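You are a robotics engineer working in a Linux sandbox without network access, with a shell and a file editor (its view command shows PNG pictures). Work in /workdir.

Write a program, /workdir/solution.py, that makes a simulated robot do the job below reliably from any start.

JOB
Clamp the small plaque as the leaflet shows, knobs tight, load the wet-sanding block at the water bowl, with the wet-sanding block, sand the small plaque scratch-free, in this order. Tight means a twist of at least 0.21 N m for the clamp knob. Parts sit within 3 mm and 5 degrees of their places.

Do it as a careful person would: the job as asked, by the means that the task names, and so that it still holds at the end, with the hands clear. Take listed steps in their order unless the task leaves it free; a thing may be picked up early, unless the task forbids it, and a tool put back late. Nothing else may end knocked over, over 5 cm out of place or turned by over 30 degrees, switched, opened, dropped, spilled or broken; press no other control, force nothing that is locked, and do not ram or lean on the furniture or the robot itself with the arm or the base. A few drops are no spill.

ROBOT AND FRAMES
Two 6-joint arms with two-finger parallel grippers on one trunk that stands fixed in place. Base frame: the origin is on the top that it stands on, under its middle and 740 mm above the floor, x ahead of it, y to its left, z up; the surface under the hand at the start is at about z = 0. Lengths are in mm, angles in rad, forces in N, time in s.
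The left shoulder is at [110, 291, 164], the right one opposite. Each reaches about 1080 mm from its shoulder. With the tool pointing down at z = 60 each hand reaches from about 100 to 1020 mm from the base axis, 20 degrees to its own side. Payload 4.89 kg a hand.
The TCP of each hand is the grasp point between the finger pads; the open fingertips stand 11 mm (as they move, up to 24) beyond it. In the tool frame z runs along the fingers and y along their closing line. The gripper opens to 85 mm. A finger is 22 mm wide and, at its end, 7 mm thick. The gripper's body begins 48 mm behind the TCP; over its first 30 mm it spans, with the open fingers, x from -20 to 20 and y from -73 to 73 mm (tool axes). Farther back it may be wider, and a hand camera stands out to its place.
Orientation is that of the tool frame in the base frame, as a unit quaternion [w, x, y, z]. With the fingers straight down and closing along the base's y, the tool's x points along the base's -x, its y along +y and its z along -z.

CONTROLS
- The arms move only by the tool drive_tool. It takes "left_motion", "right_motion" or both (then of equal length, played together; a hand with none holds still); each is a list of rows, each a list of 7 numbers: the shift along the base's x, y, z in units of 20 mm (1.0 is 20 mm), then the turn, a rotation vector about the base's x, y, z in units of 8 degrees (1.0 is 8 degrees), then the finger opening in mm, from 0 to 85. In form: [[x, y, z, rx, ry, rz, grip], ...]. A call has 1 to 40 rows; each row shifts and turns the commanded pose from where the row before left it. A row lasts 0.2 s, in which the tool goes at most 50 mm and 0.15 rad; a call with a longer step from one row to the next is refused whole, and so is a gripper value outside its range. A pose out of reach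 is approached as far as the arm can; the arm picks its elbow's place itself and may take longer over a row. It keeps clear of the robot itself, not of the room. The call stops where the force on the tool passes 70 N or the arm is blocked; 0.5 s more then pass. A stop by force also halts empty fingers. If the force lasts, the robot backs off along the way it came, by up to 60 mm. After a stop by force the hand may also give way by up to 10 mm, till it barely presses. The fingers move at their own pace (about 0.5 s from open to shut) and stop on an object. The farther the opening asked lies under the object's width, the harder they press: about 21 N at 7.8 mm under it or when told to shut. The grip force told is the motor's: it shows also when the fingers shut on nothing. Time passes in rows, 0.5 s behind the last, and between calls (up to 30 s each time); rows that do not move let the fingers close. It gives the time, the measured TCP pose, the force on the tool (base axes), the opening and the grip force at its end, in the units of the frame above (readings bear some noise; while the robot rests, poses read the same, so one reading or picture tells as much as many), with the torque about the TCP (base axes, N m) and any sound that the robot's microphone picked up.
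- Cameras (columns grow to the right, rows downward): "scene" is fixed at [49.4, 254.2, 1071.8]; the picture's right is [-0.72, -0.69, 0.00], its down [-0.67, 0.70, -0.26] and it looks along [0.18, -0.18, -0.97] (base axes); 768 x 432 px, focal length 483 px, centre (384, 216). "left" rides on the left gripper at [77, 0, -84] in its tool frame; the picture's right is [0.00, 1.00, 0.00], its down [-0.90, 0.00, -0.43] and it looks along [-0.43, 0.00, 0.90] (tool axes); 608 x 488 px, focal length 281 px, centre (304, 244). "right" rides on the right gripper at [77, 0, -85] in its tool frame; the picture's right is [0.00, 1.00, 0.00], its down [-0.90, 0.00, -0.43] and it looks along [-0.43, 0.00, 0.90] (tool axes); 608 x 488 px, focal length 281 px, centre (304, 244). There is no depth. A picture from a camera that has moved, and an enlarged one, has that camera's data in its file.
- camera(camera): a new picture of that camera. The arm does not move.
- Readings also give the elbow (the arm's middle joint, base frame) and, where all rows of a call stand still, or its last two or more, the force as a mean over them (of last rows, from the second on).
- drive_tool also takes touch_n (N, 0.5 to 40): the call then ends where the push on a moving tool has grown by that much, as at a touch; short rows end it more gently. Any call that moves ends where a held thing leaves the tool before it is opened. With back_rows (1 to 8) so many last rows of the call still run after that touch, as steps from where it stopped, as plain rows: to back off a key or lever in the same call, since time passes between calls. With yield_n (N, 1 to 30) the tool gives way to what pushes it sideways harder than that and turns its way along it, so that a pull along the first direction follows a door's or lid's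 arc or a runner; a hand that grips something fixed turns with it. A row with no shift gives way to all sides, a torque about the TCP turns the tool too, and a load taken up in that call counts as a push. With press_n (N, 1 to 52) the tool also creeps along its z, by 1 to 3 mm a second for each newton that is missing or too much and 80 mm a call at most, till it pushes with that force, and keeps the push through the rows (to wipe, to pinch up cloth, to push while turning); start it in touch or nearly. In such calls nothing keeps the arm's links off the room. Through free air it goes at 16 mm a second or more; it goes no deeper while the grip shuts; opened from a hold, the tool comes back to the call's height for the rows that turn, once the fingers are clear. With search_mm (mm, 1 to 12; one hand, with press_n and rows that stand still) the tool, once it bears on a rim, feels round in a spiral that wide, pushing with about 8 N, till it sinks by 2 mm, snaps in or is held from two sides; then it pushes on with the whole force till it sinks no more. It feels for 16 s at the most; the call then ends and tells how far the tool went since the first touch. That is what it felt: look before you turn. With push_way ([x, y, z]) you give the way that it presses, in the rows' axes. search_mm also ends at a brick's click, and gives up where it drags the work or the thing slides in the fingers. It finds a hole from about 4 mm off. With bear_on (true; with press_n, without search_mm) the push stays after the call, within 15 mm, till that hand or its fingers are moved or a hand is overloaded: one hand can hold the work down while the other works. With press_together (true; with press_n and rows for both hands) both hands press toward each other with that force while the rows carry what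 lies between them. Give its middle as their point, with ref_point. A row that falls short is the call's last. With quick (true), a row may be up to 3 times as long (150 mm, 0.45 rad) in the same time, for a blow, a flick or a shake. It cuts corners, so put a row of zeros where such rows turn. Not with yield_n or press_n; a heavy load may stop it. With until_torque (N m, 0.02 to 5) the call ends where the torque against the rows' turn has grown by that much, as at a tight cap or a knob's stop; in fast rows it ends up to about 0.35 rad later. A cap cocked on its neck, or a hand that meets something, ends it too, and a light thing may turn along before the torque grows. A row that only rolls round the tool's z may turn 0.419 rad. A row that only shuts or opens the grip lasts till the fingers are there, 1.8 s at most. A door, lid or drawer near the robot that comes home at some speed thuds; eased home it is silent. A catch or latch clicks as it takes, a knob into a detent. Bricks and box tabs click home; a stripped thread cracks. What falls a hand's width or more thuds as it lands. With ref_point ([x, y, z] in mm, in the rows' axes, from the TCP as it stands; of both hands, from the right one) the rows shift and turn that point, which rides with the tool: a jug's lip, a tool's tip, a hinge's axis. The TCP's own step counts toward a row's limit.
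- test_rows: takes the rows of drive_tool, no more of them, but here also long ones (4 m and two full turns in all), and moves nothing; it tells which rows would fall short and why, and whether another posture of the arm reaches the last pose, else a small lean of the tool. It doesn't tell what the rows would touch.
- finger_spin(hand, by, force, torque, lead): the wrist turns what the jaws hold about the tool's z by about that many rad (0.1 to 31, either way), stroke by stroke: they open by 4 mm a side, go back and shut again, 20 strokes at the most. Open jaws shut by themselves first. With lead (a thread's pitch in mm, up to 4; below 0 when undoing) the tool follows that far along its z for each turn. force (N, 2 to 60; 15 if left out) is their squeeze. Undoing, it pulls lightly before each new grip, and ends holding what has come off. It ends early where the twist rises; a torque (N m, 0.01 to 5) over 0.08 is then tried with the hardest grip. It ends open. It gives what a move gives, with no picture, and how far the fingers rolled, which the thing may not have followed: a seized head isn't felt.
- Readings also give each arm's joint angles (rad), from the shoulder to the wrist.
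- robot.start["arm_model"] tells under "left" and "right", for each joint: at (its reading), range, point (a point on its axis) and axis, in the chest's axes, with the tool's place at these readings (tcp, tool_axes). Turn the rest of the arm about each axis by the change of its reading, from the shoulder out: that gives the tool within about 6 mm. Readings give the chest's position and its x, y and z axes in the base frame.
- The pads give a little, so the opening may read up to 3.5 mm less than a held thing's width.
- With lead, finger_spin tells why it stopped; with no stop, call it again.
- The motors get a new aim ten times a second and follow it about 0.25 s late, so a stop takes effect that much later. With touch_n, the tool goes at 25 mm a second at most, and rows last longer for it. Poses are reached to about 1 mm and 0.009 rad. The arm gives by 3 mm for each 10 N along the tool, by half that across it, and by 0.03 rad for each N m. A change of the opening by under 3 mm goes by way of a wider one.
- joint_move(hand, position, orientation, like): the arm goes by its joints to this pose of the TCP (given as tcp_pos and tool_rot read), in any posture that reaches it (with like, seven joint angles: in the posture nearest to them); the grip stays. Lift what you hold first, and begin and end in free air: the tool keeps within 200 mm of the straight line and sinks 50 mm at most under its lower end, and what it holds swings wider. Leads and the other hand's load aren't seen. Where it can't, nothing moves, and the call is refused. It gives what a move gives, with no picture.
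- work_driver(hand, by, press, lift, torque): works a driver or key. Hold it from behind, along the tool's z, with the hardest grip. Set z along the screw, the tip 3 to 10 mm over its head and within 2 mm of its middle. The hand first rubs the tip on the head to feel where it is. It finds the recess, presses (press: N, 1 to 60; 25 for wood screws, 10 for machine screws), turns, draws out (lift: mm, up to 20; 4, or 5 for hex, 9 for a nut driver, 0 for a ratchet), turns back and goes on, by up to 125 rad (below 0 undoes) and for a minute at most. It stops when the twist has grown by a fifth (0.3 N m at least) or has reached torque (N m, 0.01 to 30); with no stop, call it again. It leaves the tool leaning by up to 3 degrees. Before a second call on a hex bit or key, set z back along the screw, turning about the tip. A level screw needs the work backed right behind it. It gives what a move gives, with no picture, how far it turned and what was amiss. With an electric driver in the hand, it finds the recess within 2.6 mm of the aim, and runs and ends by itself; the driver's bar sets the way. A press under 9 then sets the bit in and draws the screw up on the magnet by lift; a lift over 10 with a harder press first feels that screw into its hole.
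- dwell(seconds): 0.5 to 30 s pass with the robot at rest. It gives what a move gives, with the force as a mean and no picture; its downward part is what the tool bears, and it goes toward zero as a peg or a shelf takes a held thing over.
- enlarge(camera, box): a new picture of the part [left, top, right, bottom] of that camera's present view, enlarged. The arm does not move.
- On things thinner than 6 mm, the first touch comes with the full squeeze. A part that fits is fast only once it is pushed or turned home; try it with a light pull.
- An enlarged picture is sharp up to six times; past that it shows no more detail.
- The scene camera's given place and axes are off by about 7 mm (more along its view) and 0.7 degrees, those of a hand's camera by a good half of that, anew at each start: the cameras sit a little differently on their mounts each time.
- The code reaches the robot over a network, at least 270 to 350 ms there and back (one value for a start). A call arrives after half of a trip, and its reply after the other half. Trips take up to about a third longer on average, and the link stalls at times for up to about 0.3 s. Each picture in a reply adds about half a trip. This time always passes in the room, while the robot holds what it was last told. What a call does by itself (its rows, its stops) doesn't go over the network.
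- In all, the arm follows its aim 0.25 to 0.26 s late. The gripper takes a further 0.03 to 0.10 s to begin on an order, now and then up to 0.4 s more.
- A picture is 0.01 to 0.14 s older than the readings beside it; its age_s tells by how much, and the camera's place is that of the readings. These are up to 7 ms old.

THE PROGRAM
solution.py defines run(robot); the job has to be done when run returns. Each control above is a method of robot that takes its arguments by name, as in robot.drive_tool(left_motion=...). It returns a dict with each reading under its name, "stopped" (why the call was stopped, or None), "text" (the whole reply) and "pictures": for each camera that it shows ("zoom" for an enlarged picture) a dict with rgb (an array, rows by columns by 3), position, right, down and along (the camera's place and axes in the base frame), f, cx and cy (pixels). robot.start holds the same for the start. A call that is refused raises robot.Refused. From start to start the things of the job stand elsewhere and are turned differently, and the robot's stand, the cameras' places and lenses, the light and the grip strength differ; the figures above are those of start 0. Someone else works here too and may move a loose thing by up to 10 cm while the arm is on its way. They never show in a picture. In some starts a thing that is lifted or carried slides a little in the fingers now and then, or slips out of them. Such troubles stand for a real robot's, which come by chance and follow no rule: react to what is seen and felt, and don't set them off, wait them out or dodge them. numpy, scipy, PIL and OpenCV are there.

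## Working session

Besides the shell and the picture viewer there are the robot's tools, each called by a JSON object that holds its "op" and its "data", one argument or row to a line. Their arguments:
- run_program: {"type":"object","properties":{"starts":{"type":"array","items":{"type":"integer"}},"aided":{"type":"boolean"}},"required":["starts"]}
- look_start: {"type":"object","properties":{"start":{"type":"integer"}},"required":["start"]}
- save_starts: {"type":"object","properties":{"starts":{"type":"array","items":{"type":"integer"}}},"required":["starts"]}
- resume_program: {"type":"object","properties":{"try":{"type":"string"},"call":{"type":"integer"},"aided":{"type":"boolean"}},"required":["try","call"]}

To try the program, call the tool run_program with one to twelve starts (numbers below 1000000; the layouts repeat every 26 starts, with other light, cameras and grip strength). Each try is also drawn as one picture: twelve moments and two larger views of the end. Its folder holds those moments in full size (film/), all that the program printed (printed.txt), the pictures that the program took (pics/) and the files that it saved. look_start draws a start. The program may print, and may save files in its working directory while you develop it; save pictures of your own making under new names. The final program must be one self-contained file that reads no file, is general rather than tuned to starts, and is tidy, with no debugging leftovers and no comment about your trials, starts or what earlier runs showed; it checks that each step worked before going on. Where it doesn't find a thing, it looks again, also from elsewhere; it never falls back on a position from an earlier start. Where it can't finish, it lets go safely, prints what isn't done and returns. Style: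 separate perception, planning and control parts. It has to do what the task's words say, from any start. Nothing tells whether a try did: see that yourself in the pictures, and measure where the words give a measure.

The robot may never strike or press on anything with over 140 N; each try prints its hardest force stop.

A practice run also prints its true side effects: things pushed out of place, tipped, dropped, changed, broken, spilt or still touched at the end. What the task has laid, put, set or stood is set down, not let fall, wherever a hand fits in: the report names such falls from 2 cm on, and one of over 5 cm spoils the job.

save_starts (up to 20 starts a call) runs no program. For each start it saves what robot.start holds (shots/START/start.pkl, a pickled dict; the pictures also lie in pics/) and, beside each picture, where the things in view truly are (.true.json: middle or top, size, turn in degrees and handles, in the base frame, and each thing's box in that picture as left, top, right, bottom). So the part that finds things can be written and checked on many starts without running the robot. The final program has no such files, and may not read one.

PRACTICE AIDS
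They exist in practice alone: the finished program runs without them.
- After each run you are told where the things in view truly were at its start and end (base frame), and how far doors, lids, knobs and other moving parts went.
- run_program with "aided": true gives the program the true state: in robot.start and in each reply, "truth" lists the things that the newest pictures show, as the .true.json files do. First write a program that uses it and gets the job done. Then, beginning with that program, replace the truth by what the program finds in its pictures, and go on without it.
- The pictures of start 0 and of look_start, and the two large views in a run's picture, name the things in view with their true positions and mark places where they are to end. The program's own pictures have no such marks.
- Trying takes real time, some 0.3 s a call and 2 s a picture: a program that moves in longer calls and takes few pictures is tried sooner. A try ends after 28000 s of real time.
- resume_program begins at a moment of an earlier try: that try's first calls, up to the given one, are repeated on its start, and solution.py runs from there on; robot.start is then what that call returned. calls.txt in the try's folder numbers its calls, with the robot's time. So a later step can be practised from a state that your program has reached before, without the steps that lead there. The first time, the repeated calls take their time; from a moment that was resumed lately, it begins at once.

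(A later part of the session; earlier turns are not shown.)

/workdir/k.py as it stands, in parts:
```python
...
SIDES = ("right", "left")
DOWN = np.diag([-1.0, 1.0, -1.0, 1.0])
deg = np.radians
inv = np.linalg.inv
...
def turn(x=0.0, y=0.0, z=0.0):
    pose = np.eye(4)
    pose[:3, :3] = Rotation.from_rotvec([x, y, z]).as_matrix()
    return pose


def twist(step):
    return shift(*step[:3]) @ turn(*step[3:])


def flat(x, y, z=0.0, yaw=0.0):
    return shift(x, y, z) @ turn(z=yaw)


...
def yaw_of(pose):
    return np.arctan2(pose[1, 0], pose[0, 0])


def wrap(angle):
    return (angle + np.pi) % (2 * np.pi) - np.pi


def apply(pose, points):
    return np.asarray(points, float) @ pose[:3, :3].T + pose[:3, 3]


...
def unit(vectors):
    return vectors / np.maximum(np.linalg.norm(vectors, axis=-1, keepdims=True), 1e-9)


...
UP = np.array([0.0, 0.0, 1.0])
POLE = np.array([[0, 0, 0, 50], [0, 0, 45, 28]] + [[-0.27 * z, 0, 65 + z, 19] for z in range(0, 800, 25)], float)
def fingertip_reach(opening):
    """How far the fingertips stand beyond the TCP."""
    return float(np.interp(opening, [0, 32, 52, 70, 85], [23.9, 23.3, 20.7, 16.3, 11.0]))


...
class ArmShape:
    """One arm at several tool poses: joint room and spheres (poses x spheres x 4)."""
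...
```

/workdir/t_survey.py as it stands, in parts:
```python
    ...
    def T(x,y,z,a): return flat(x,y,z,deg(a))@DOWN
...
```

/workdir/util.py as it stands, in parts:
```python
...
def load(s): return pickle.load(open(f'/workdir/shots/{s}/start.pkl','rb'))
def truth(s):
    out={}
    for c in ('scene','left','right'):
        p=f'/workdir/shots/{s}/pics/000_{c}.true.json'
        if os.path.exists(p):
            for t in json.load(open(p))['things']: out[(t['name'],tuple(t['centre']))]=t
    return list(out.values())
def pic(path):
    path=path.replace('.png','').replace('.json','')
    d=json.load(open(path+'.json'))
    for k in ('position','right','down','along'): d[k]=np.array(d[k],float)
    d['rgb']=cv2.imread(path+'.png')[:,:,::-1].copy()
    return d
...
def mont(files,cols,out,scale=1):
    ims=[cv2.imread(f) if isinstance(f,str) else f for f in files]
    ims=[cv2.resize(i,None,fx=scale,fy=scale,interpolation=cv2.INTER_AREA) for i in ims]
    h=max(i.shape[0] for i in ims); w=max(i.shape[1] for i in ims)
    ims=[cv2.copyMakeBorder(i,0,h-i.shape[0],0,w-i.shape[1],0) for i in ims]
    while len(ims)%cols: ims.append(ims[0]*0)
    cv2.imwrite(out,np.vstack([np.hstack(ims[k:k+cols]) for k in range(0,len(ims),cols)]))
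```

View /workdir/v/a.png

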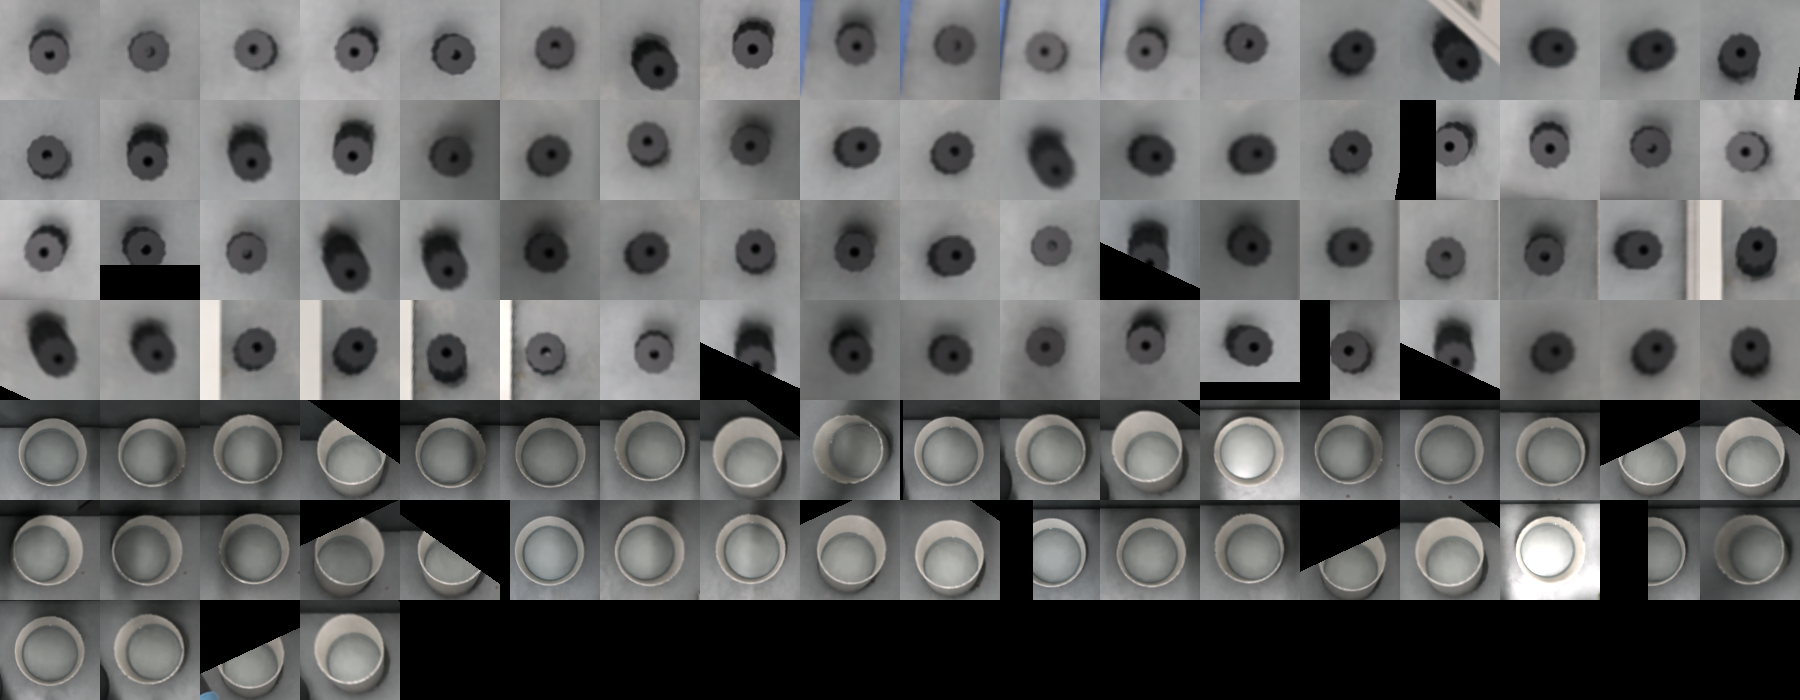

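```bash
cd /workdir; cat > src/b_percept.py <<'EOF'


# ----------------------------------------------------------------------------
# Perception
# ----------------------------------------------------------------------------

class View:
    """A picture with its camera's pose, balanced so that the table is about 1 in each colour."""

    def __init__(self, picture, camera=None):
        self.camera = camera_pose(picture) if camera is None else camera
        self.focal = float(picture["f"])
        self.centre = np.array([picture["cx"], picture["cy"]], float) - 0.5
        rgb = np.asarray(picture["rgb"], np.float32)[..., :3]
        rgb = cv2.GaussianBlur(rgb, (0, 0), 0.7) / table_colour(rgb)
        r, g, b = np.moveaxis(rgb, -1, 0)
        self.layers = {
            "light": np.log(rgb.mean(2) + 0.1),
            "dark": -np.log(rgb.max(2) + 0.25),
            "blue": (b - r) / (b + r + 0.2),
            "yellow": np.maximum((r + g - 2 * b) / (r + g + 2 * b + 0.2), -0.02),
            "orange": np.maximum((r - b) / (r + b + 0.2), 0.0),
            "red": (r - g) / (r + g + 0.1)}
        self.hidden = np.zeros(r.shape, np.uint8)

    def pixels(self, local):
        """The pixels of points that are given in the camera's frame."""
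        return self.centre + self.focal * local[..., :2] / np.maximum(local[..., 2:], 1.0)

    def project(self, points):
        return self.pixels(apply(inv(self.camera), points))

    def rays(self, pixels):
        local = np.concatenate([(pixels - self.centre) / self.focal, np.ones((len(pixels), 1))], 1)
        return unit(local @ self.camera[:3, :3].T)

    def sample(self, layer, pixels):
        """A layer's values at a grid of pixels; NaN outside the picture and where it is hidden."""
        u, v = (np.clip(pixels[..., k], -9, 9999).astype(np.float32) for k in (0, 1))
        image = np.where(self.hidden, np.nan, self.layers[layer]).astype(np.float32)
        return cv2.remap(image, u, v, cv2.INTER_LINEAR, borderValue=np.nan)

    def plan(self, layer, xs, ys, z, frame=np.eye(4)):
        """A layer as it would look from straight above, on a level at height z; rows run along y."""
        x, y = np.meshgrid(xs, ys)
        return self.sample(layer, self.project(apply(frame, np.stack([x, y, np.full_like(x, z)], -1))))

    def hide(self, points):
        """Mark the picture of a convex body as hidden."""
        local = apply(inv(self.camera), points)
        pairs = [(a, b) for a in local[local[:, 2] >= 10] for b in local[local[:, 2] < 10]]
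        cuts = [a + (b - a) * (10 - a[2]) / (b[2] - a[2]) for a, b in pairs]
        local = np.array([*local[local[:, 2] >= 10], *cuts])
        if len(local) > 2:
            corners = np.clip(self.pixels(local), -2e4, 2e4).round().astype(np.int32)
            cv2.fillConvexPoly(self.hidden, cv2.convexHull(corners), 1)

    def hide_spheres(self, spheres):
        for *centre, radius in spheres:
            sight = unit(centre - self.camera[:3, 3])
            side = unit(np.cross(sight, [0.3, 0.5, 0.8]))
            self.hide(centre + circle(1.08 * radius, 12) @ np.array([side, np.cross(sight, side)]))


def camera_pose(picture):
    pose = np.eye(4)
    axes = np.array([picture[key] for key in ("right", "down", "along")], float).T
    pose[:3, :3] = Rotation.from_matrix(axes).as_matrix()
    pose[:3, 3] = picture["position"]
    return pose


def table_colour(rgb):
    """The colour of the plain, light surfaces that fill most of a picture."""
    pixels = rgb[::4, ::4].reshape(-1, 3) + 1
    grey = pixels.mean(1)
    plain = np.ptp(pixels, axis=1) < 0.42 * grey
    light = grey > 0.45 * np.percentile(grey, 90)
    chosen = pixels[plain & light] if (plain & light).sum() > 200 else pixels
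    shade = np.median(chosen / chosen.mean(1, keepdims=True), axis=0)
    return (shade * np.median(chosen.mean(1))).astype(np.float32)


@dataclass
class Fit:
    """A pose found in pictures: the share of the outline that is in sight, and of that, the share that fits."""
    pose: np.ndarray
    seen: float
    support: float

    @property
    def good(self):
        return self.seen >= 0.45 and self.support >= 0.7

    @property
    def merit(self):
        return self.support * np.sqrt(self.seen)


def find_edges(view, kind, local, reach):
    """Search across a kind's silhouette, posed at local in the camera's frame, for the edge in the picture."""
    points, normals = kind.silhouette(inv(local)[:3, 3])
    pixels = view.pixels(apply(local, points))
    along = unit(view.pixels(apply(local, points + 0.1 * np.cross(UP, normals))) - pixels)
    across = np.stack([along[:, 1], -along[:, 0]], 1)
    outward = view.pixels(apply(local, points + 0.1 * normals)) - pixels
    across *= np.sign((across * outward).sum(1, keepdims=True))
    scale = view.focal / max(local[2, 3], 40.0)
    span = np.ceil(max(reach * scale, 2.0)) + 1
    steps = np.arange(-span, span + 0.1, 0.5)
    profile = view.sample(kind.layer, pixels[:, None] + across[:, None] * steps[:, None])
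    visible = np.isfinite(profile[:, np.abs(steps) <= 2]).all(1)
    drop, steps = np.nan_to_num(profile[:, :-4] - profile[:, 4:]), steps[2:-2]
    best = (drop * (1 - 0.3 * np.abs(steps) / span)).argmax(1)
    strength = drop[np.arange(len(best)), best]
    weight = np.clip(drop - 0.6 * strength[:, None], 0, None) * (np.abs(steps - steps[best, None]) <= 2)
    offset = (weight * steps).sum(1) / np.maximum(weight.sum(1), 1e-9)
    found = visible & (strength > kind.contrast)
    return Edges(points[found], (pixels + across * offset[:, None])[found], across[found],
                 visible.sum(), len(points), max(1.0, kind.slack * scale))


@dataclass
class Edges:
    points: np.ndarray
    pixels: np.ndarray
    across: np.ndarray
    visible: int
    total: int
    tolerance: float

    def misses(self, view, local):
        return ((view.pixels(apply(local, self.points)) - self.pixels) * self.across).sum(1)


def align(views, kind, seen_as, sigma, reaches):
    """Adjust parameters, each with a prior of zero and sigma, till the outline lies on the pictures' edges.

    seen_as(parameters) gives the thing's pose in each view's camera frame.
    """
    sigma = np.asarray(sigma, float)
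    scaled = np.zeros(np.count_nonzero(sigma))
    spread = np.diag(sigma)[:, sigma > 0]

    def misses(values):
        return np.concatenate([e.misses(view, local) for e, view, local in zip(edges, views, seen_as(spread @ values))])

    for reach in reaches:
        edges = [find_edges(view, kind, local, reach) for view, local in zip(views, seen_as(spread @ scaled))]
        tolerance = np.concatenate([np.full(len(e.points), e.tolerance) for e in edges])
        for softness in (reach, reach / 2, 0.5, 0.5):
            miss = misses(scaled)
            slopes = np.stack([(misses(scaled + 1e-4 * step) - miss) / 1e-4 for step in np.eye(len(scaled))], 1)
            weighted = slopes.T / (1 + (miss / (softness * tolerance)) ** 2)
            scaled = scaled - np.linalg.solve(weighted @ slopes + np.eye(len(scaled)), weighted @ miss + scaled)
    visible = sum(e.visible for e in edges)
    support = (np.abs(misses(scaled)) < tolerance).sum() / max(visible, 1)
    return spread @ scaled, visible / sum(e.total for e in edges), support


ON_A_LEVEL = (20, 20, 0, 0, 0, 0.3)
ANYHOW = (20, 20, 20, 0.3, 0.3, 0.3)
IN_THE_FINGERS = (6, 0.5, 4, 0.005, 0.12, 0.01)


def fit_pose(views, kind, pose, sigma=ON_A_LEVEL, frame=None, reaches=(8, 5, 3, 2)):
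    """Refine a pose. It may change by about sigma along and about the axes of frame (else its own)."""
    frame = pose if frame is None else frame
    rest = inv(frame) @ pose
    cameras = [inv(view.camera) @ frame for view in views]

    def seen_as(step):
        moved = twist(step) @ rest
        return [camera @ moved for camera in cameras]

    step, seen, support = align(views, kind, seen_as, sigma, reaches)
    return Fit(frame @ twist(step) @ rest, seen, support)


def calibrate(views, tools, mount, jig):
    """Find a hand camera's true mount and the jig's pose from views of the jig's pad."""
    def seen_as(step):
        return [inv(tool @ mount @ twist(step[:6])) @ jig @ flat(step[6], step[7], 0, step[8]) for tool in tools]

    step, seen, support = align(views, JIG, seen_as, [4, 4, 4, 0.01, 0.01, 0.01, 10, 10, 0.1], (12, 8, 4, 2, 2))
    return mount @ twist(step[:6]), Fit(jig @ flat(step[6], step[7], 0, step[8]), seen, support)


CELL = 2.5


def likeness(view, kind, xs, ys, level):
    """For each cell of a plan, how much it looks like the kind, from 0 to 1; NaN where it is unseen."""
    z = level + (kind.low + kind.high) / 2
    plan = view.plan(kind.layer, xs, ys, z)
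    unseen = np.isnan(plan)
    if kind.layer == "dark":
        size = int(kind.size[1] * 1.8 / CELL) if kind is KNOB else 36
        plan = plan - cv2.morphologyEx(np.where(unseen, 0, plan), cv2.MORPH_OPEN, np.ones((size, size), np.uint8))
    elif kind.layer == "light":
        plan = np.where(unseen, 0, plan)
        plan = plan - cv2.GaussianBlur(plan, (0, 0), 2)
    like = np.clip((plan - kind.levels[0]) / (kind.levels[1] - kind.levels[0]), 0, 1)
    if kind is PLAQUE:
        like *= view.plan("red", xs, ys, z) < 0.125
    return np.where(unseen, np.nan, like).astype(np.float32)


def template(kind, yaw):
    """Masks of what lies just inside and just outside a kind's outline in a plan."""
    half = int((np.linalg.norm(kind.outline, axis=1).max() + 16) / CELL)
    corners = kind.outline @ turn(z=yaw)[:2, :2].T / CELL + half
    body = cv2.fillPoly(np.zeros((2 * half + 1,) * 2, np.uint8), [(corners * 16).round().astype(np.int32)], 1, shift=4)
    inside, outside = (CELL * cv2.distanceTransform(mask, cv2.DIST_L2, 5) for mask in (body, 1 - body))
    if kind is BOWL:
        masks = (inside > 0) & (inside <= 6), (outside > 0) & (outside <= 6)
    else:
        masks = inside > 3, (outside > 4) & (outside < 14)
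    return [(mask / mask.sum()).astype(np.float32) for mask in masks]


def detect(view, kind, area, level=0.0, most=4):
    """The good fits of a kind that lies on a level within area (x from, x to, y from, y to), best first."""
    xs, ys = np.arange(area[0] - 80, area[1] + 80, CELL), np.arange(area[2] - 80, area[3] + 80, CELL)
    like = likeness(view, kind, xs, ys, level)
    inner, outer = np.nan_to_num(like, nan=0.3), np.nan_to_num(like, nan=0.5)
    yaws = [0.0] if kind.round else deg(np.arange(0, 180, 12))
    scores = np.array([cv2.filter2D(inner, -1, core) - cv2.filter2D(outer, -1, ring)
                       for core, ring in (template(kind, yaw) for yaw in yaws)])
    score, fits = scores.max(0), []
    for _ in range(most):
        row, column = np.unravel_index(score.argmax(), score.shape)
        if score[row, column] < 0.3:
            break
        pose = flat(xs[column], ys[row], level, yaws[scores[:, row, column].argmax()])
        starts = [pose, pose @ turn(z=np.pi)] if kind is JAW else [pose]
        fits.append(max((fit_pose([view], kind, start) for start in starts), key=lambda fit: fit.support))
        fits[-1].score = score[row, column]
        cv2.circle(score, (int(column), int(row)), int(0.8 * kind.size[0] / CELL), 0, -1)
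    return sorted((fit for fit in fits), key=lambda fit: -fit.merit)
EOF
cat > src/a2_things.py <<'EOF'


def circle(radius, count):
    angles = np.arange(count) * 2 * np.pi / count
    return radius * np.stack([np.cos(angles), np.sin(angles)], 1)


def box(length, width, corner=0.0):
    """A rectangle's outline, anticlockwise, with its corners cut off."""
    a, b = length / 2, width / 2
    half = [(a, corner - b), (a, b - corner), (a - corner, b), (corner - a, b)] if corner else [(a, -b), (a, b)]
    return np.array(half + [(-x, -y) for x, y in half])


# ----------------------------------------------------------------------------
# The things of the job
# ----------------------------------------------------------------------------

@dataclass(eq=False)
class Kind:
    """A kind of thing. Its frame lies in the middle of its underside, x along its length."""
    name: str
    size: tuple            # length, width and height overall
    outline: np.ndarray    # of the body that shows in pictures ...
    low: float             # ... which reaches from this height ...
    high: float            # ... to this one
    layer: str             # the picture's layer in which that body stands out
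    levels: tuple          # that layer's value where it is surely not, and where it surely is
    contrast: float        # the weakest edge that counts
    slack: float           # how far a true edge may lie from the outline
    round: bool = False

    def __post_init__(self):
        points, normals = [], []
        for start, end in zip(self.outline, np.roll(self.outline, -1, 0)):
            count = max(1, int(np.linalg.norm(end - start) / 3.5))
            points += [start + (end - start) * (k + 1) / (count + 1) for k in range(count)]
            normals += [unit(np.array([end[1] - start[1], start[0] - end[0], 0.0]))] * count
        self.points, self.normals = np.array(points), np.array(normals)

    def silhouette(self, eye):
        """Points on the edges that bound the body as seen from eye, with their outward normals."""
        facing = ((eye[:2] - self.points) * self.normals[:, :2]).sum(1) > 0
        return np.column_stack([self.points, np.where(facing, self.low, self.high)]), self.normals


JAW_OUTLINE = np.array([(45.5, -26), (45.5, 26), (-45.5, 26), (-33.3, 14), (-33.3, -14), (-45.5, -26)])
JAW = Kind("jig jaw", (91, 52, 12), JAW_OUTLINE, 0, 12, "blue", (0.08, 0.18), 0.04, 1.0)
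KNOB = Kind("clamp knob", (32, 32, 20), circle(15.6, 36), 8, 20, "dark", (0.08, 0.24), 0.04, 1.5, True)
PLAQUE = Kind("plaque", (124, 52, 18), box(124, 52, 12), 0, 18, "yellow", (0.05, 0.095), 0.02, 1.0)
BLOCK = Kind("sanding block", (62, 40, 42), box(58, 37, 2), 12, 41, "orange", (0.17, 0.27), 0.05, 2.0)
BOWL = Kind("water bowl", (140, 140, 45), circle(69, 60), 45, 45, "light", (-0.02, 0.02), 0.04, 2.0, True)
JIG = Kind("jig", (310, 120, 16), box(96, 56), 16.4, 16.4, "dark", (0.2, 0.45), 0.12, 0.8)
EOF
sed -i 's/^UP = np.array.*$//' src/c_arm.py; sed -i 's/^DOWN = np.diag/UP = np.array([0.0, 0.0, 1.0])\nDOWN = np.diag/' src/a_geometry.py
cat >> src/c_arm.py <<'EOF'


def gripper_bodies(opening):
    """Convex bodies (their corners, in the tool frame) that a hand's own camera sees of its gripper."""
    tip, half = fingertip_reach(opening), opening / 2
    knuckle = 40 + 0.42 * opening

    def slab(*levels):
        return np.array([(x, y, z) for z, depth, span in levels for x in (-depth, depth) for y in span])

    bodies = [slab((-44, 21, (-knuckle, knuckle)), (-75, 40, (-knuckle, knuckle)))]
    finger = slab((tip + 1, 12, (half - 1, half + 8)), (tip - 38, 13, (half - 1, half + 14)))
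    links = slab((tip - 33, 15, (half - 2, half + 23)), (-50, 21, (8, knuckle)))
    return bodies + [body * [1, s, 1] for body in (finger, links) for s in (-1, 1)]
EOF
cat src/a_geometry.py src/a2_things.py src/b_percept.py src/c_arm.py > k.py; cat > t5.py <<'EOF'
from k import *
import pickle,glob,collections,time
from util import mont
np.set_printoptions(precision=2,suppress=True,linewidth=200)
NAMES={JAW:'jig jaw',KNOB:'clamp knob',PLAQUE:'small plaque',BLOCK:'wet-sanding block',BOWL:'water bowl',JIG:'jig'}
def mk(w,op=85):
    v=View(w['pic'])
    for s in SIDES:
        A=ArmShape(s,w['tcp'][s])
        v.hide_spheres(A.trunk[0] if s==w['side'] else A.all[0])
    v.hide_spheres(POLE)
    for b in gripper_bodies(op): v.hide(apply(w['tcp'][w['side']],b))
    return v
if __name__=='__main__':
  ims=[]; TP=collections.defaultdict(list); FP=collections.defaultdict(list); t0=time.time(); n=0
  for f in sorted(glob.glob('runs/016_*/views.pkl')):
    V=pickle.load(open(f,'rb')); T={(t['name'],*t['centre']):t for w in V for t in w['truth']}.values()
    cnt=collections.Counter()
    for w in V:
        v=mk(w); n+=1
        im=w['pic']['rgb'][:,:,::-1].copy(); im[v.hidden>0]=im[v.hidden>0]//2+np.array([0,0,80],'uint8')
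        for kind in NAMES:
            for fit in detect(v,kind,(20,560,-300,800)):
                c=[t for t in T if t['name']==NAMES[kind] and np.hypot(*(fit.pose[:2,3]-t['centre'][:2]))<15]
                ok=bool(c) or (kind is JIG and 220<fit.pose[0,3]<320 and fit.support>.6)
                if c and not kind.round:
                    e=wrap(yaw_of(fit.pose)-deg(c[0]['yaw'])); e=e if kind is JAW else wrap(2*e)/2
                    ok=abs(e)<deg(8)
                (TP if ok else FP)[kind.name].append((fit.score,fit.seen,fit.support))
                if fit.good and ok: cnt[(kind.name,tuple(c[0]['centre']) if c else 0)]+=1
                if fit.good and not ok: print('FP',f,w['tag'],kind.name,fit.pose[:2,3].round(),np.round([fit.score,fit.seen,fit.support],2))
                if fit.good: cv2.polylines(im,[v.project(apply(fit.pose,kind.silhouette(apply(inv(fit.pose),v.camera[:3,3]))[0])).round().astype('int32')],True,(0,255,0) if ok else (255,0,255))
        ims.append(im)
    print(f,[(k[0][:6],c) for k,c in sorted(cnt.items(),key=lambda a:a[0][0])])
  print((time.time()-t0)/n)
  for k in TP: print(k,len(TP[k]),np.percentile(TP[k],[5,25,50],axis=0).T.ravel(),'| FP',len(FP[k]),np.max(FP[k],0) if FP[k] else '')
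  mont(ims[2::9][:12],4,'v/a.png',.8)
EOF
python t5.py
```

```text
FP runs/016_start0/views.pkl L0 jig [533.  -1.] [0.55 1.   0.71]
FP runs/016_start0/views.pkl L1 jig [-39. -77.] [0.49 0.51 0.7 ]
FP runs/016_start0/views.pkl R0 clamp knob [517. 132.] [0.69 1.   0.75]
FP runs/016_start0/views.pkl R0 jig [523.   2.] [0.55 1.   0.76]
FP runs/016_start0/views.pkl R1 clamp knob [ 431. -305.] [0.69 1.   0.86]
FP runs/016_start0/views.pkl R1 jig [525.  18.] [0.59 1.   0.77]
runs/016_start0/views.pkl [('clamp ', 5), ('clamp ', 4), ('jig', 7), ('jig ja', 5), ('jig ja', 4), ('plaque', 5), ('sandin', 7), ('water ', 3)]
FP runs/016_start1/views.pkl L0 clamp knob [205. 546.] [0.64 1.   0.72]
FP runs/016_start1/views.pkl R0 jig jaw [156. -40.] [0.76 0.77 0.73]
FP runs/016_start1/views.pkl R1 jig [517. -11.] [0.56 1.   0.72]
runs/016_start1/views.pkl [('clamp ', 7), ('clamp ', 6), ('jig', 4), ('jig ja', 5), ('jig ja', 5), ('plaque', 3), ('sandin', 7), ('water ', 1)]
FP runs/016_start11/views.pkl R0 jig jaw [168. 295.] [0.76 0.83 0.76]
runs/016_start11/views.pkl [('clamp ', 6), ('clamp ', 6), ('jig', 8), ('jig ja', 5), ('jig ja', 2), ('plaque', 4), ('sandin', 5), ('water ', 1)]
FP runs/016_start12/views.pkl R0 jig jaw [ 128. -167.] [0.43 0.5  0.76]
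FP runs/016_start12/views.pkl R1 clamp knob [ 383. -312.] [0.67 1.   0.89]
FP runs/016_start12/views.pkl R1 clamp knob [493.  41.] [0.69 1.   0.75]
FP runs/016_start12/views.pkl R1 jig [504. -87.] [0.58 1.   0.78]
runs/016_start12/views.pkl [('clamp ', 9), ('clamp ', 6), ('jig', 7), ('jig ja', 6), ('jig ja', 3), ('plaque', 6), ('sandin', 8), ('water ', 1)]
FP runs/016_start13/views.pkl start clamp knob [349. -68.] [0.67 1.   0.75]
FP runs/016_start13/views.pkl R0 jig jaw [157.  83.] [0.68 0.72 0.76]
FP runs/016_start13/views.pkl R0 clamp knob [578. 388.] [0.76 0.67 0.79]
FP runs/016_start13/views.pkl R1 clamp knob [599. 246.] [0.76 0.81 0.76]
runs/016_start13/views.pkl [('clamp ', 8), ('clamp ', 6), ('jig', 6), ('jig ja', 6), ('jig ja', 3), ('plaque', 5), ('sandin', 5)]
FP runs/016_start15/views.pkl start jig [194. 108.] [0.96 1.   1.  ]
FP runs/016_start15/views.pkl L0 jig [194. 108.] [0.96 1.   1.  ]
FP runs/016_start15/views.pkl L1 jig [196. 103.] [0.96 1.   1.  ]
FP runs/016_start15/views.pkl R0 jig [197. 108.] [0.97 1.   1.  ]
FP runs/016_start15/views.pkl R1 clamp knob [ 327. -304.] [0.75 1.   0.72]
FP runs/016_start15/views.pkl R1 jig [198. 106.] [0.97 1.   1.  ]
FP runs/016_start15/views.pkl R2 jig [195. 103.] [0.98 1.   1.  ]
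FP runs/016_start15/views.pkl R3 jig [194. 104.] [0.96 1.   1.  ]
FP runs/016_start15/views.pkl R4 jig [193. 106.] [0.98 1.   1.  ]
runs/016_start15/views.pkl [('clamp ', 7), ('clamp ', 6), ('jig ja', 3), ('jig ja', 4), ('plaque', 2), ('sandin', 9), ('water ', 5)]
FP runs/016_start17/views.pkl R0 jig [567. -27.] [0.6  1.   0.73]
FP runs/016_start17/views.pkl R1 jig jaw [ 129. -143.] [0.75 0.76 0.76]
runs/016_start17/views.pkl [('clamp ', 10), ('clamp ', 10), ('jig', 8), ('jig ja', 8), ('jig ja', 3), ('plaque', 6), ('sandin', 8)]
FP runs/016_start2/views.pkl R0 jig [541. -20.] [0.52 1.   0.83]
FP runs/016_start2/views.pkl R1 clamp knob [537.  83.] [0.72 0.81 0.83]
FP runs/016_start2/views.pkl R1 jig [545. -45.] [0.6 1.  0.8]
runs/016_start2/views.pkl [('clamp ', 8), ('clamp ', 5), ('jig', 7), ('jig ja', 3), ('jig ja', 5), ('plaque', 3), ('sandin', 9), ('water ', 4)]
FP runs/016_start24/views.pkl L0 clamp knob [590. 332.] [0.74 1.   0.75]
FP runs/016_start24/views.pkl R0 clamp knob [585. 390.] [0.72 0.53 0.74]
FP runs/016_start24/views.pkl R1 clamp knob [592. 247.] [0.76 0.72 0.85]
FP runs/016_start24/views.pkl R2 clamp knob [347.  45.] [0.64 1.   0.86]
runs/016_start24/views.pkl [('clamp ', 7), ('clamp ', 4), ('jig', 7), ('jig ja', 5), ('jig ja', 3), ('plaque', 2), ('sandin', 4), ('water ', 2)]
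FP runs/016_start4/views.pkl start jig [581.  -7.] [0.58 1.   0.88]
FP runs/016_start4/views.pkl L0 clamp knob [583.  38.] [0.72 1.   0.72]
FP runs/016_start4/views.pkl R0 water bowl [294. 438.] [0.35 0.58 1.  ]
FP runs/016_start4/views.pkl R0 jig [583.  -9.] [0.61 1.   0.74]
runs/016_start4/views.pkl [('clamp ', 7), ('clamp ', 7), ('jig', 5), ('jig ja', 7), ('jig ja', 5), ('plaque', 3), ('sandin', 7), ('water ', 3)]
FP runs/016_start7/views.pkl start clamp knob [348. -66.] [0.67 1.   0.78]
FP runs/016_start7/views.pkl start jig [585. 201.] [0.6  1.   0.74]
FP runs/016_start7/views.pkl start clamp knob [ 42. 521.] [0.7  0.67 0.92]
FP runs/016_start7/views.pkl start clamp knob [284. 634.] [0.74 1.   0.72]
FP runs/016_start7/views.pkl L0 clamp knob [526. 408.] [0.69 1.   0.72]
runs/016_start7/views.pkl [('clamp ', 6), ('clamp ', 6), ('jig', 6), ('jig ja', 4), ('jig ja', 4), ('plaque', 7), ('sandin', 4), ('water ', 2)]
FP runs/016_start8/views.pkl start jig [591.  21.] [0.6  1.   0.71]
FP runs/016_start8/views.pkl start clamp knob [591.  54.] [0.6  1.   0.72]
runs/016_start8/views.pkl [('clamp ', 7), ('clamp ', 3), ('jig', 7), ('jig ja', 7), ('jig ja', 9), ('plaque', 4), ('sandin', 8), ('water ', 1)]
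2.249568885969884
sanding block 81 [0.75 0.8  0.9  0.75 1.   1.   0.94 1.   1.  ] | FP 191 [0.8  1.   0.66]
plaque 76 [0.56 0.77 0.9  0.52 0.85 1.   0.41 0.66 0.85] | FP 35 [0.57 1.   0.74]
water bowl 48 [0.34 0.52 0.66 0.53 0.77 1.   0.   0.11 0.62] | FP 4 [0.35 1.   1.  ]
clamp knob 164 [0.7  0.74 0.81 0.75 1.   1.   0.73 0.94 1.  ] | FP 248 [0.91 1.   1.  ]
jig 74 [0.83 0.96 0.97 0.81 1.   1.   0.77 1.   1.  ] | FP 289 [0.98 1.   1.  ]
jig jaw 119 [0.56 0.9  0.96 0.57 0.98 1.   0.75 0.95 1.  ] | FP 26 [0.76 1.   0.83]
```

View /workdir/v/a.png

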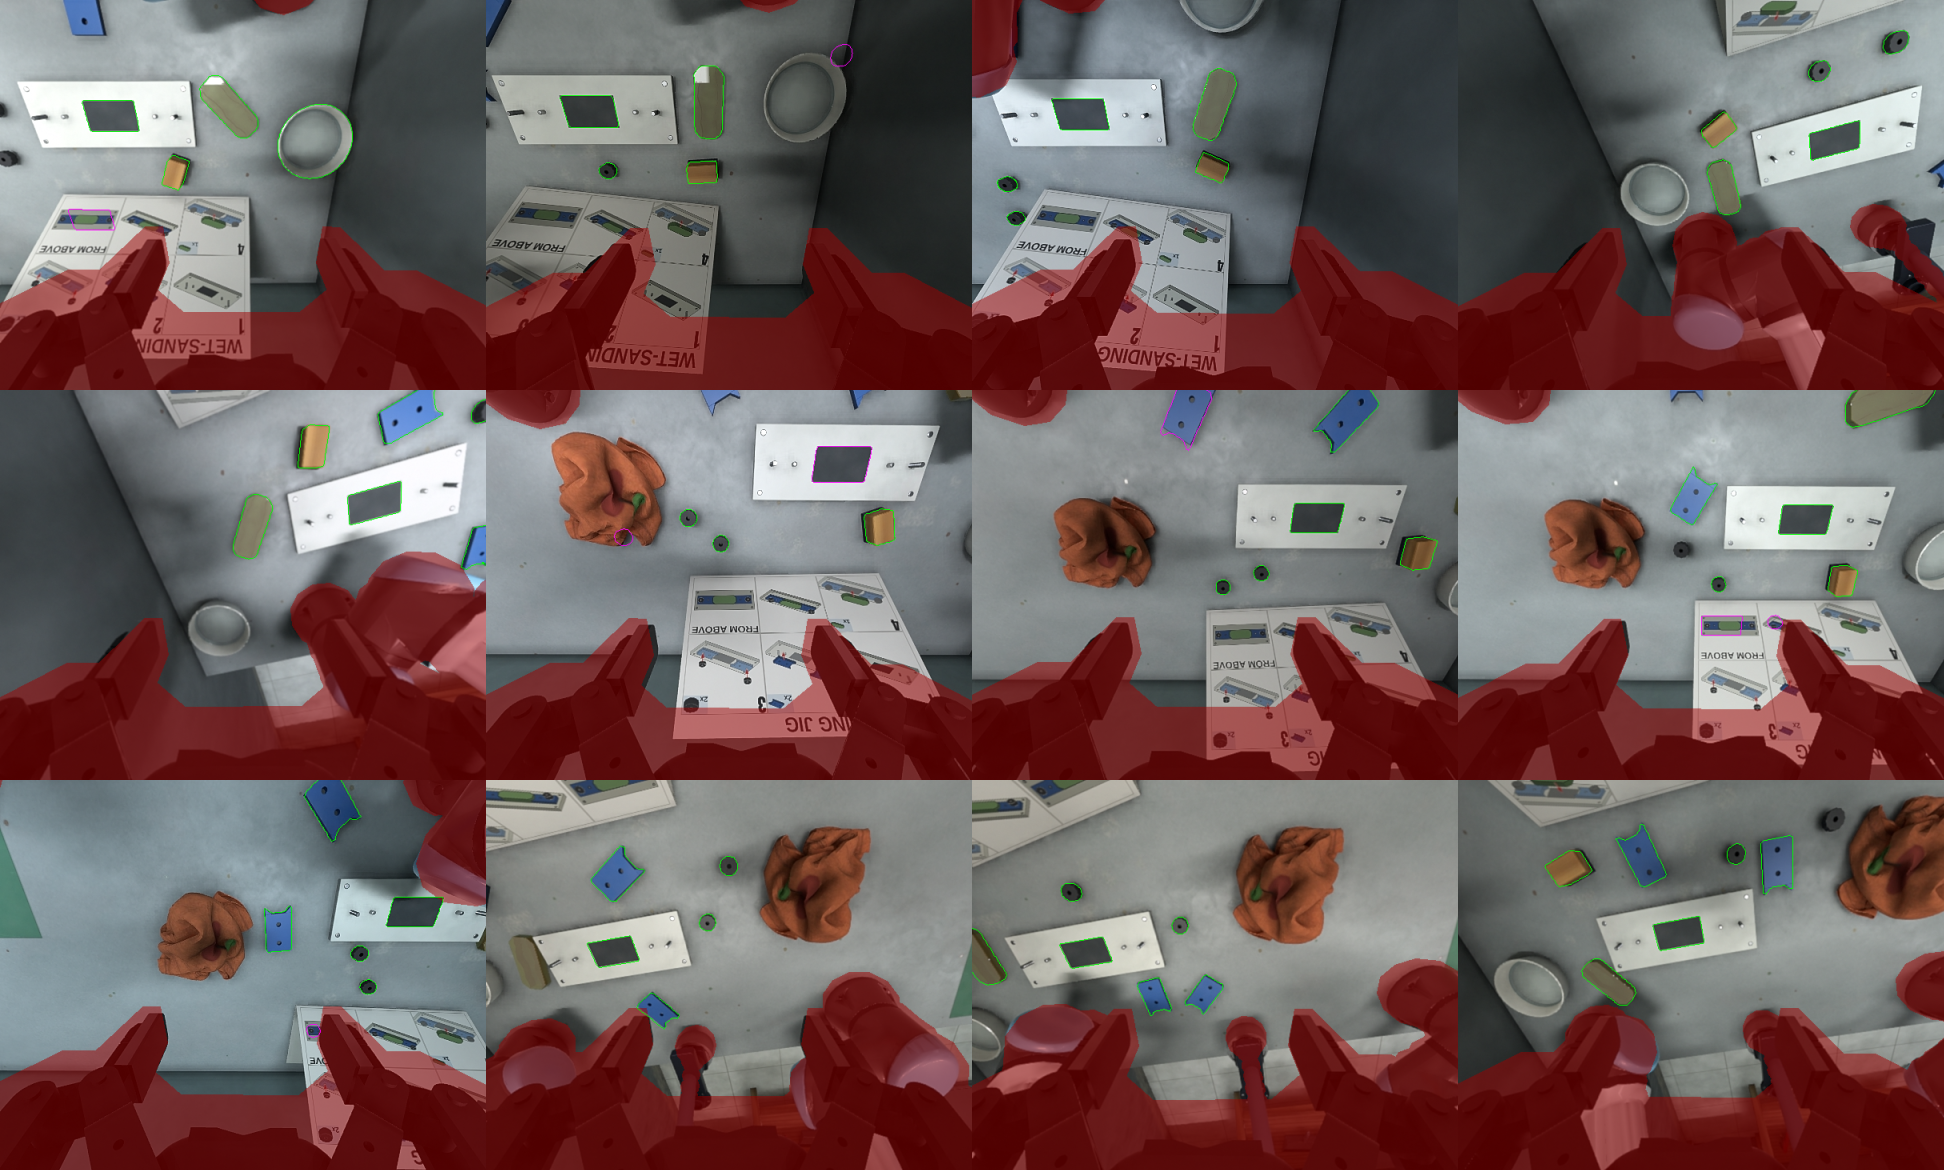

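```bash
cd /workdir; cat > t6.py <<'EOF'
from t5 import *
def feat(pic):
    g=pic['rgb'].mean(2); g=np.clip(g*200/np.percentile(g,97),0,255).astype('uint8')
    k,d=cv2.SIFT_create(contrastThreshold=.02).detectAndCompute(g,None); return np.array([q.pt for q in k]),d
def cloud(a,b,fa,fb):
    (pa,da),(pb,db)=fa,fb
    m=[x for x,y in cv2.BFMatcher().knnMatch(da,db,k=2) if x.distance<.8*y.distance]
    ra=a.rays(pa[[x.queryIdx for x in m]]); rb=b.rays(pb[[x.trainIdx for x in m]])
    d=b.camera[:3,3]-a.camera[:3,3]; c=(ra*rb).sum(1); ta=(ra@d-c*(rb@d))/(1-c*c+1e-9); tb=(c*(ra@d)-rb@d)/(1-c*c+1e-9)
    A=a.camera[:3,3]+ra*ta[:,None]; B=b.camera[:3,3]+rb*tb[:,None]
    ok=(np.linalg.norm(A-B,axis=1)<6)&(ta>0)&(tb>0)&(c<.995); P=((A+B)/2)[ok]
    return P[(P[:,2]>20)&(P[:,2]<280)&(P[:,0]>350)]
from util import truth
prof=[]
for f in sorted(glob.glob('runs/016_*/views.pkl')):
    V=pickle.load(open(f,'rb')); W={w['tag']:w for w in V}; s=int(f.split('start')[1].split('/')[0])
    P=cloud(View(W['R0']['pic']),View(W['R1']['pic']),feat(W['R0']['pic']),feat(W['R1']['pic']))
    r=least_squares(lambda x:P[:,0]-x[0]-x[1]*(P[:,1]-150)-x[2]*P[:,2],[480,0,.4],loss='cauchy',f_scale=2)
    I=P[np.abs(r.fun)<5]
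    L=[t for t in [*truth(s),*[t for w in V for t in w['truth']]] if 'leaflet' in t['name']]
    o=''
    if L:
        c=L[0]['centre']; o=(L[0]['yaw'],'foot-centre',round(r.x[0]+r.x[1]*(c[1]-150)-c[0]),'yrange',round(I[:,1].min()-c[1]),round(I[:,1].max()-c[1]),L[0]['size'])
    print(s,len(P),len(I),r.x,round(np.degrees(-r.x[1])),I[:,2].min().round(),I[:,2].max().round(),o)
    for w in V:
        v=mk(w)
        for t in w['truth']:
            if 'bowl' in t['name'] and np.hypot(*(v.camera[:2,3]-t['centre'][:2]))<230:
                best=None
                a=np.arange(0,6.28,.1)[:,None]; rr=np.arange(56,78,1.)[None]
                for dx in range(-8,9):
                  for dy in range(-8,9):
                    X=np.stack([t['centre'][0]+dx+rr*np.cos(a),t['centre'][1]+dy+rr*np.sin(a),45+0*a*rr],-1)
                    p=v.sample('light',v.project(X))
                    if np.isnan(p).any(): continue
                    m=np.median(p-p[:,-1:],0); sc=(m[:-2]-m[2:]).max()
                    if best is None or sc>best[0]: best=(sc,m,dx,dy)
                if best: prof.append(best[1])
print(np.arange(56,78)); print(np.array(prof)[:10]); print(np.mean(prof,0))
EOF
python t6.py
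```

```text
0 65 51 [464.09   0.03   0.59] -2 25.0 232.0 (-91.0, 'foot-centre', -100, 'yrange', -202, 206, [420.0, 193.0, 265.0])
1 116 98 [478.96   0.12   0.57] -7 22.0 253.0 (-97.0, 'foot-centre', -92, 'yrange', -187, 216, [420.0, 193.0, 265.0])
11 35 27 [439.33   0.15   0.58] -9 22.0 177.0 (-99.0, 'foot-centre', -92, 'yrange', -506, 154, [420.0, 193.0, 265.0])
12 115 105 [435.64  -0.     0.58] 0 21.0 264.0 (-90.0, 'foot-centre', -101, 'yrange', -205, 199, [420.0, 193.0, 265.0])
13 75 58 [523.31  -0.05   0.58] 3 22.0 240.0 (-87.0, 'foot-centre', -100, 'yrange', -199, 192, [420.0, 193.0, 265.0])
15 82 66 [410.81  -0.     0.58] 0 34.0 258.0 (-89.0, 'foot-centre', -96, 'yrange', -191, 200, [420.0, 193.0, 265.0])
17 75 58 [491.01  -0.05   0.58] 3 34.0 251.0 (-87.0, 'foot-centre', -102, 'yrange', -200, 195, [420.0, 193.0, 265.0])
2 91 76 [480.51  -0.01   0.57] 0 27.0 256.0 (-90.0, 'foot-centre', -95, 'yrange', -191, 214, [420.0, 193.0, 265.0])
24 32 26 [516.31   0.04   0.59] -2 31.0 173.0 
4 69 49 [523.68  -0.     0.59] 0 22.0 236.0 (-89.0, 'foot-centre', -89, 'yrange', -194, 189, [420.0, 193.0, 265.0])
7 98 73 [526.17  -0.15   0.58] 9 29.0 229.0 (-82.0, 'foot-centre', -102, 'yrange', -224, 188, [420.0, 193.0, 265.0])
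8 85 75 [525.68  -0.03   0.57] 2 23.0 235.0 (-88.0, 'foot-centre', -96, 'yrange', -193, 190, [420.0, 193.0, 265.0])
[56 57 58 59 60 61 62 63 64 65 66 67 68 69 70 71 72 73 74 75 76 77]
[[ 0.37  0.23 -0.05 -0.11 -0.13 -0.15 -0.17 -0.19 -0.19 -0.19 -0.14 -0.11 -0.09 -0.09 -0.08 -0.06 -0.04 -0.03 -0.02 -0.01 -0.01  0.  ]
 [ 0.17  0.16  0.14  0.12  0.11  0.1   0.14  0.17  0.24  0.32  0.35  0.41  0.43  0.43  0.24  0.02 -0.04 -0.04 -0.04 -0.02 -0.01  0.  ]
 [ 0.23  0.22  0.21  0.27  0.28  0.29  0.32  0.35  0.37  0.39  0.45  0.5   0.46  0.38  0.19  0.01 -0.03 -0.04 -0.03 -0.02 -0.01  0.  ]
 [ 0.17  0.15  0.13  0.1   0.1   0.08  0.11  0.13  0.22  0.24  0.26  0.3   0.35  0.41  0.41  0.29  0.04 -0.03 -0.04 -0.03 -0.01  0.  ]
 [ 0.05  0.03  0.08  0.12  0.14  0.16  0.19  0.21  0.24  0.26  0.27  0.28  0.37  0.43  0.4   0.26  0.01 -0.04 -0.03 -0.03 -0.01  0.  ]
 [ 0.46  0.46  0.46  0.46  0.45  0.43  0.4   0.41  0.42  0.42  0.47  0.59  0.64  0.64  0.6   0.35  0.08 -0.01 -0.02 -0.02 -0.01  0.  ]
 [ 0.05  0.17  0.2   0.22  0.25  0.26  0.28  0.29  0.32  0.35  0.38  0.35  0.31  0.35  0.35  0.16 -0.   -0.02 -0.02 -0.01 -0.01  0.  ]
 [ 0.47  0.48  0.48  0.49  0.5   0.5   0.51  0.5   0.49  0.5   0.5   0.52  0.52  0.49  0.58  0.35  0.16  0.04 -0.   -0.01 -0.01  0.  ]
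 [ 0.36  0.37  0.36  0.31  0.27  0.27  0.31  0.34  0.32  0.19  0.02 -0.   -0.06 -0.06 -0.07 -0.06 -0.04 -0.02 -0.01  0.    0.    0.  ]
 [ 0.15  0.14  0.11  0.1   0.09  0.1   0.12  0.15  0.18  0.24  0.28  0.3   0.35  0.37  0.19  0.03 -0.03 -0.04 -0.04 -0.02 -0.01  0.  ]]
[ 0.19  0.19  0.18  0.18  0.18  0.2   0.22  0.24  0.26  0.27  0.29  0.3   0.3   0.31  0.27  0.13  0.02 -0.01 -0.02 -0.01 -0.01  0.  ]
```

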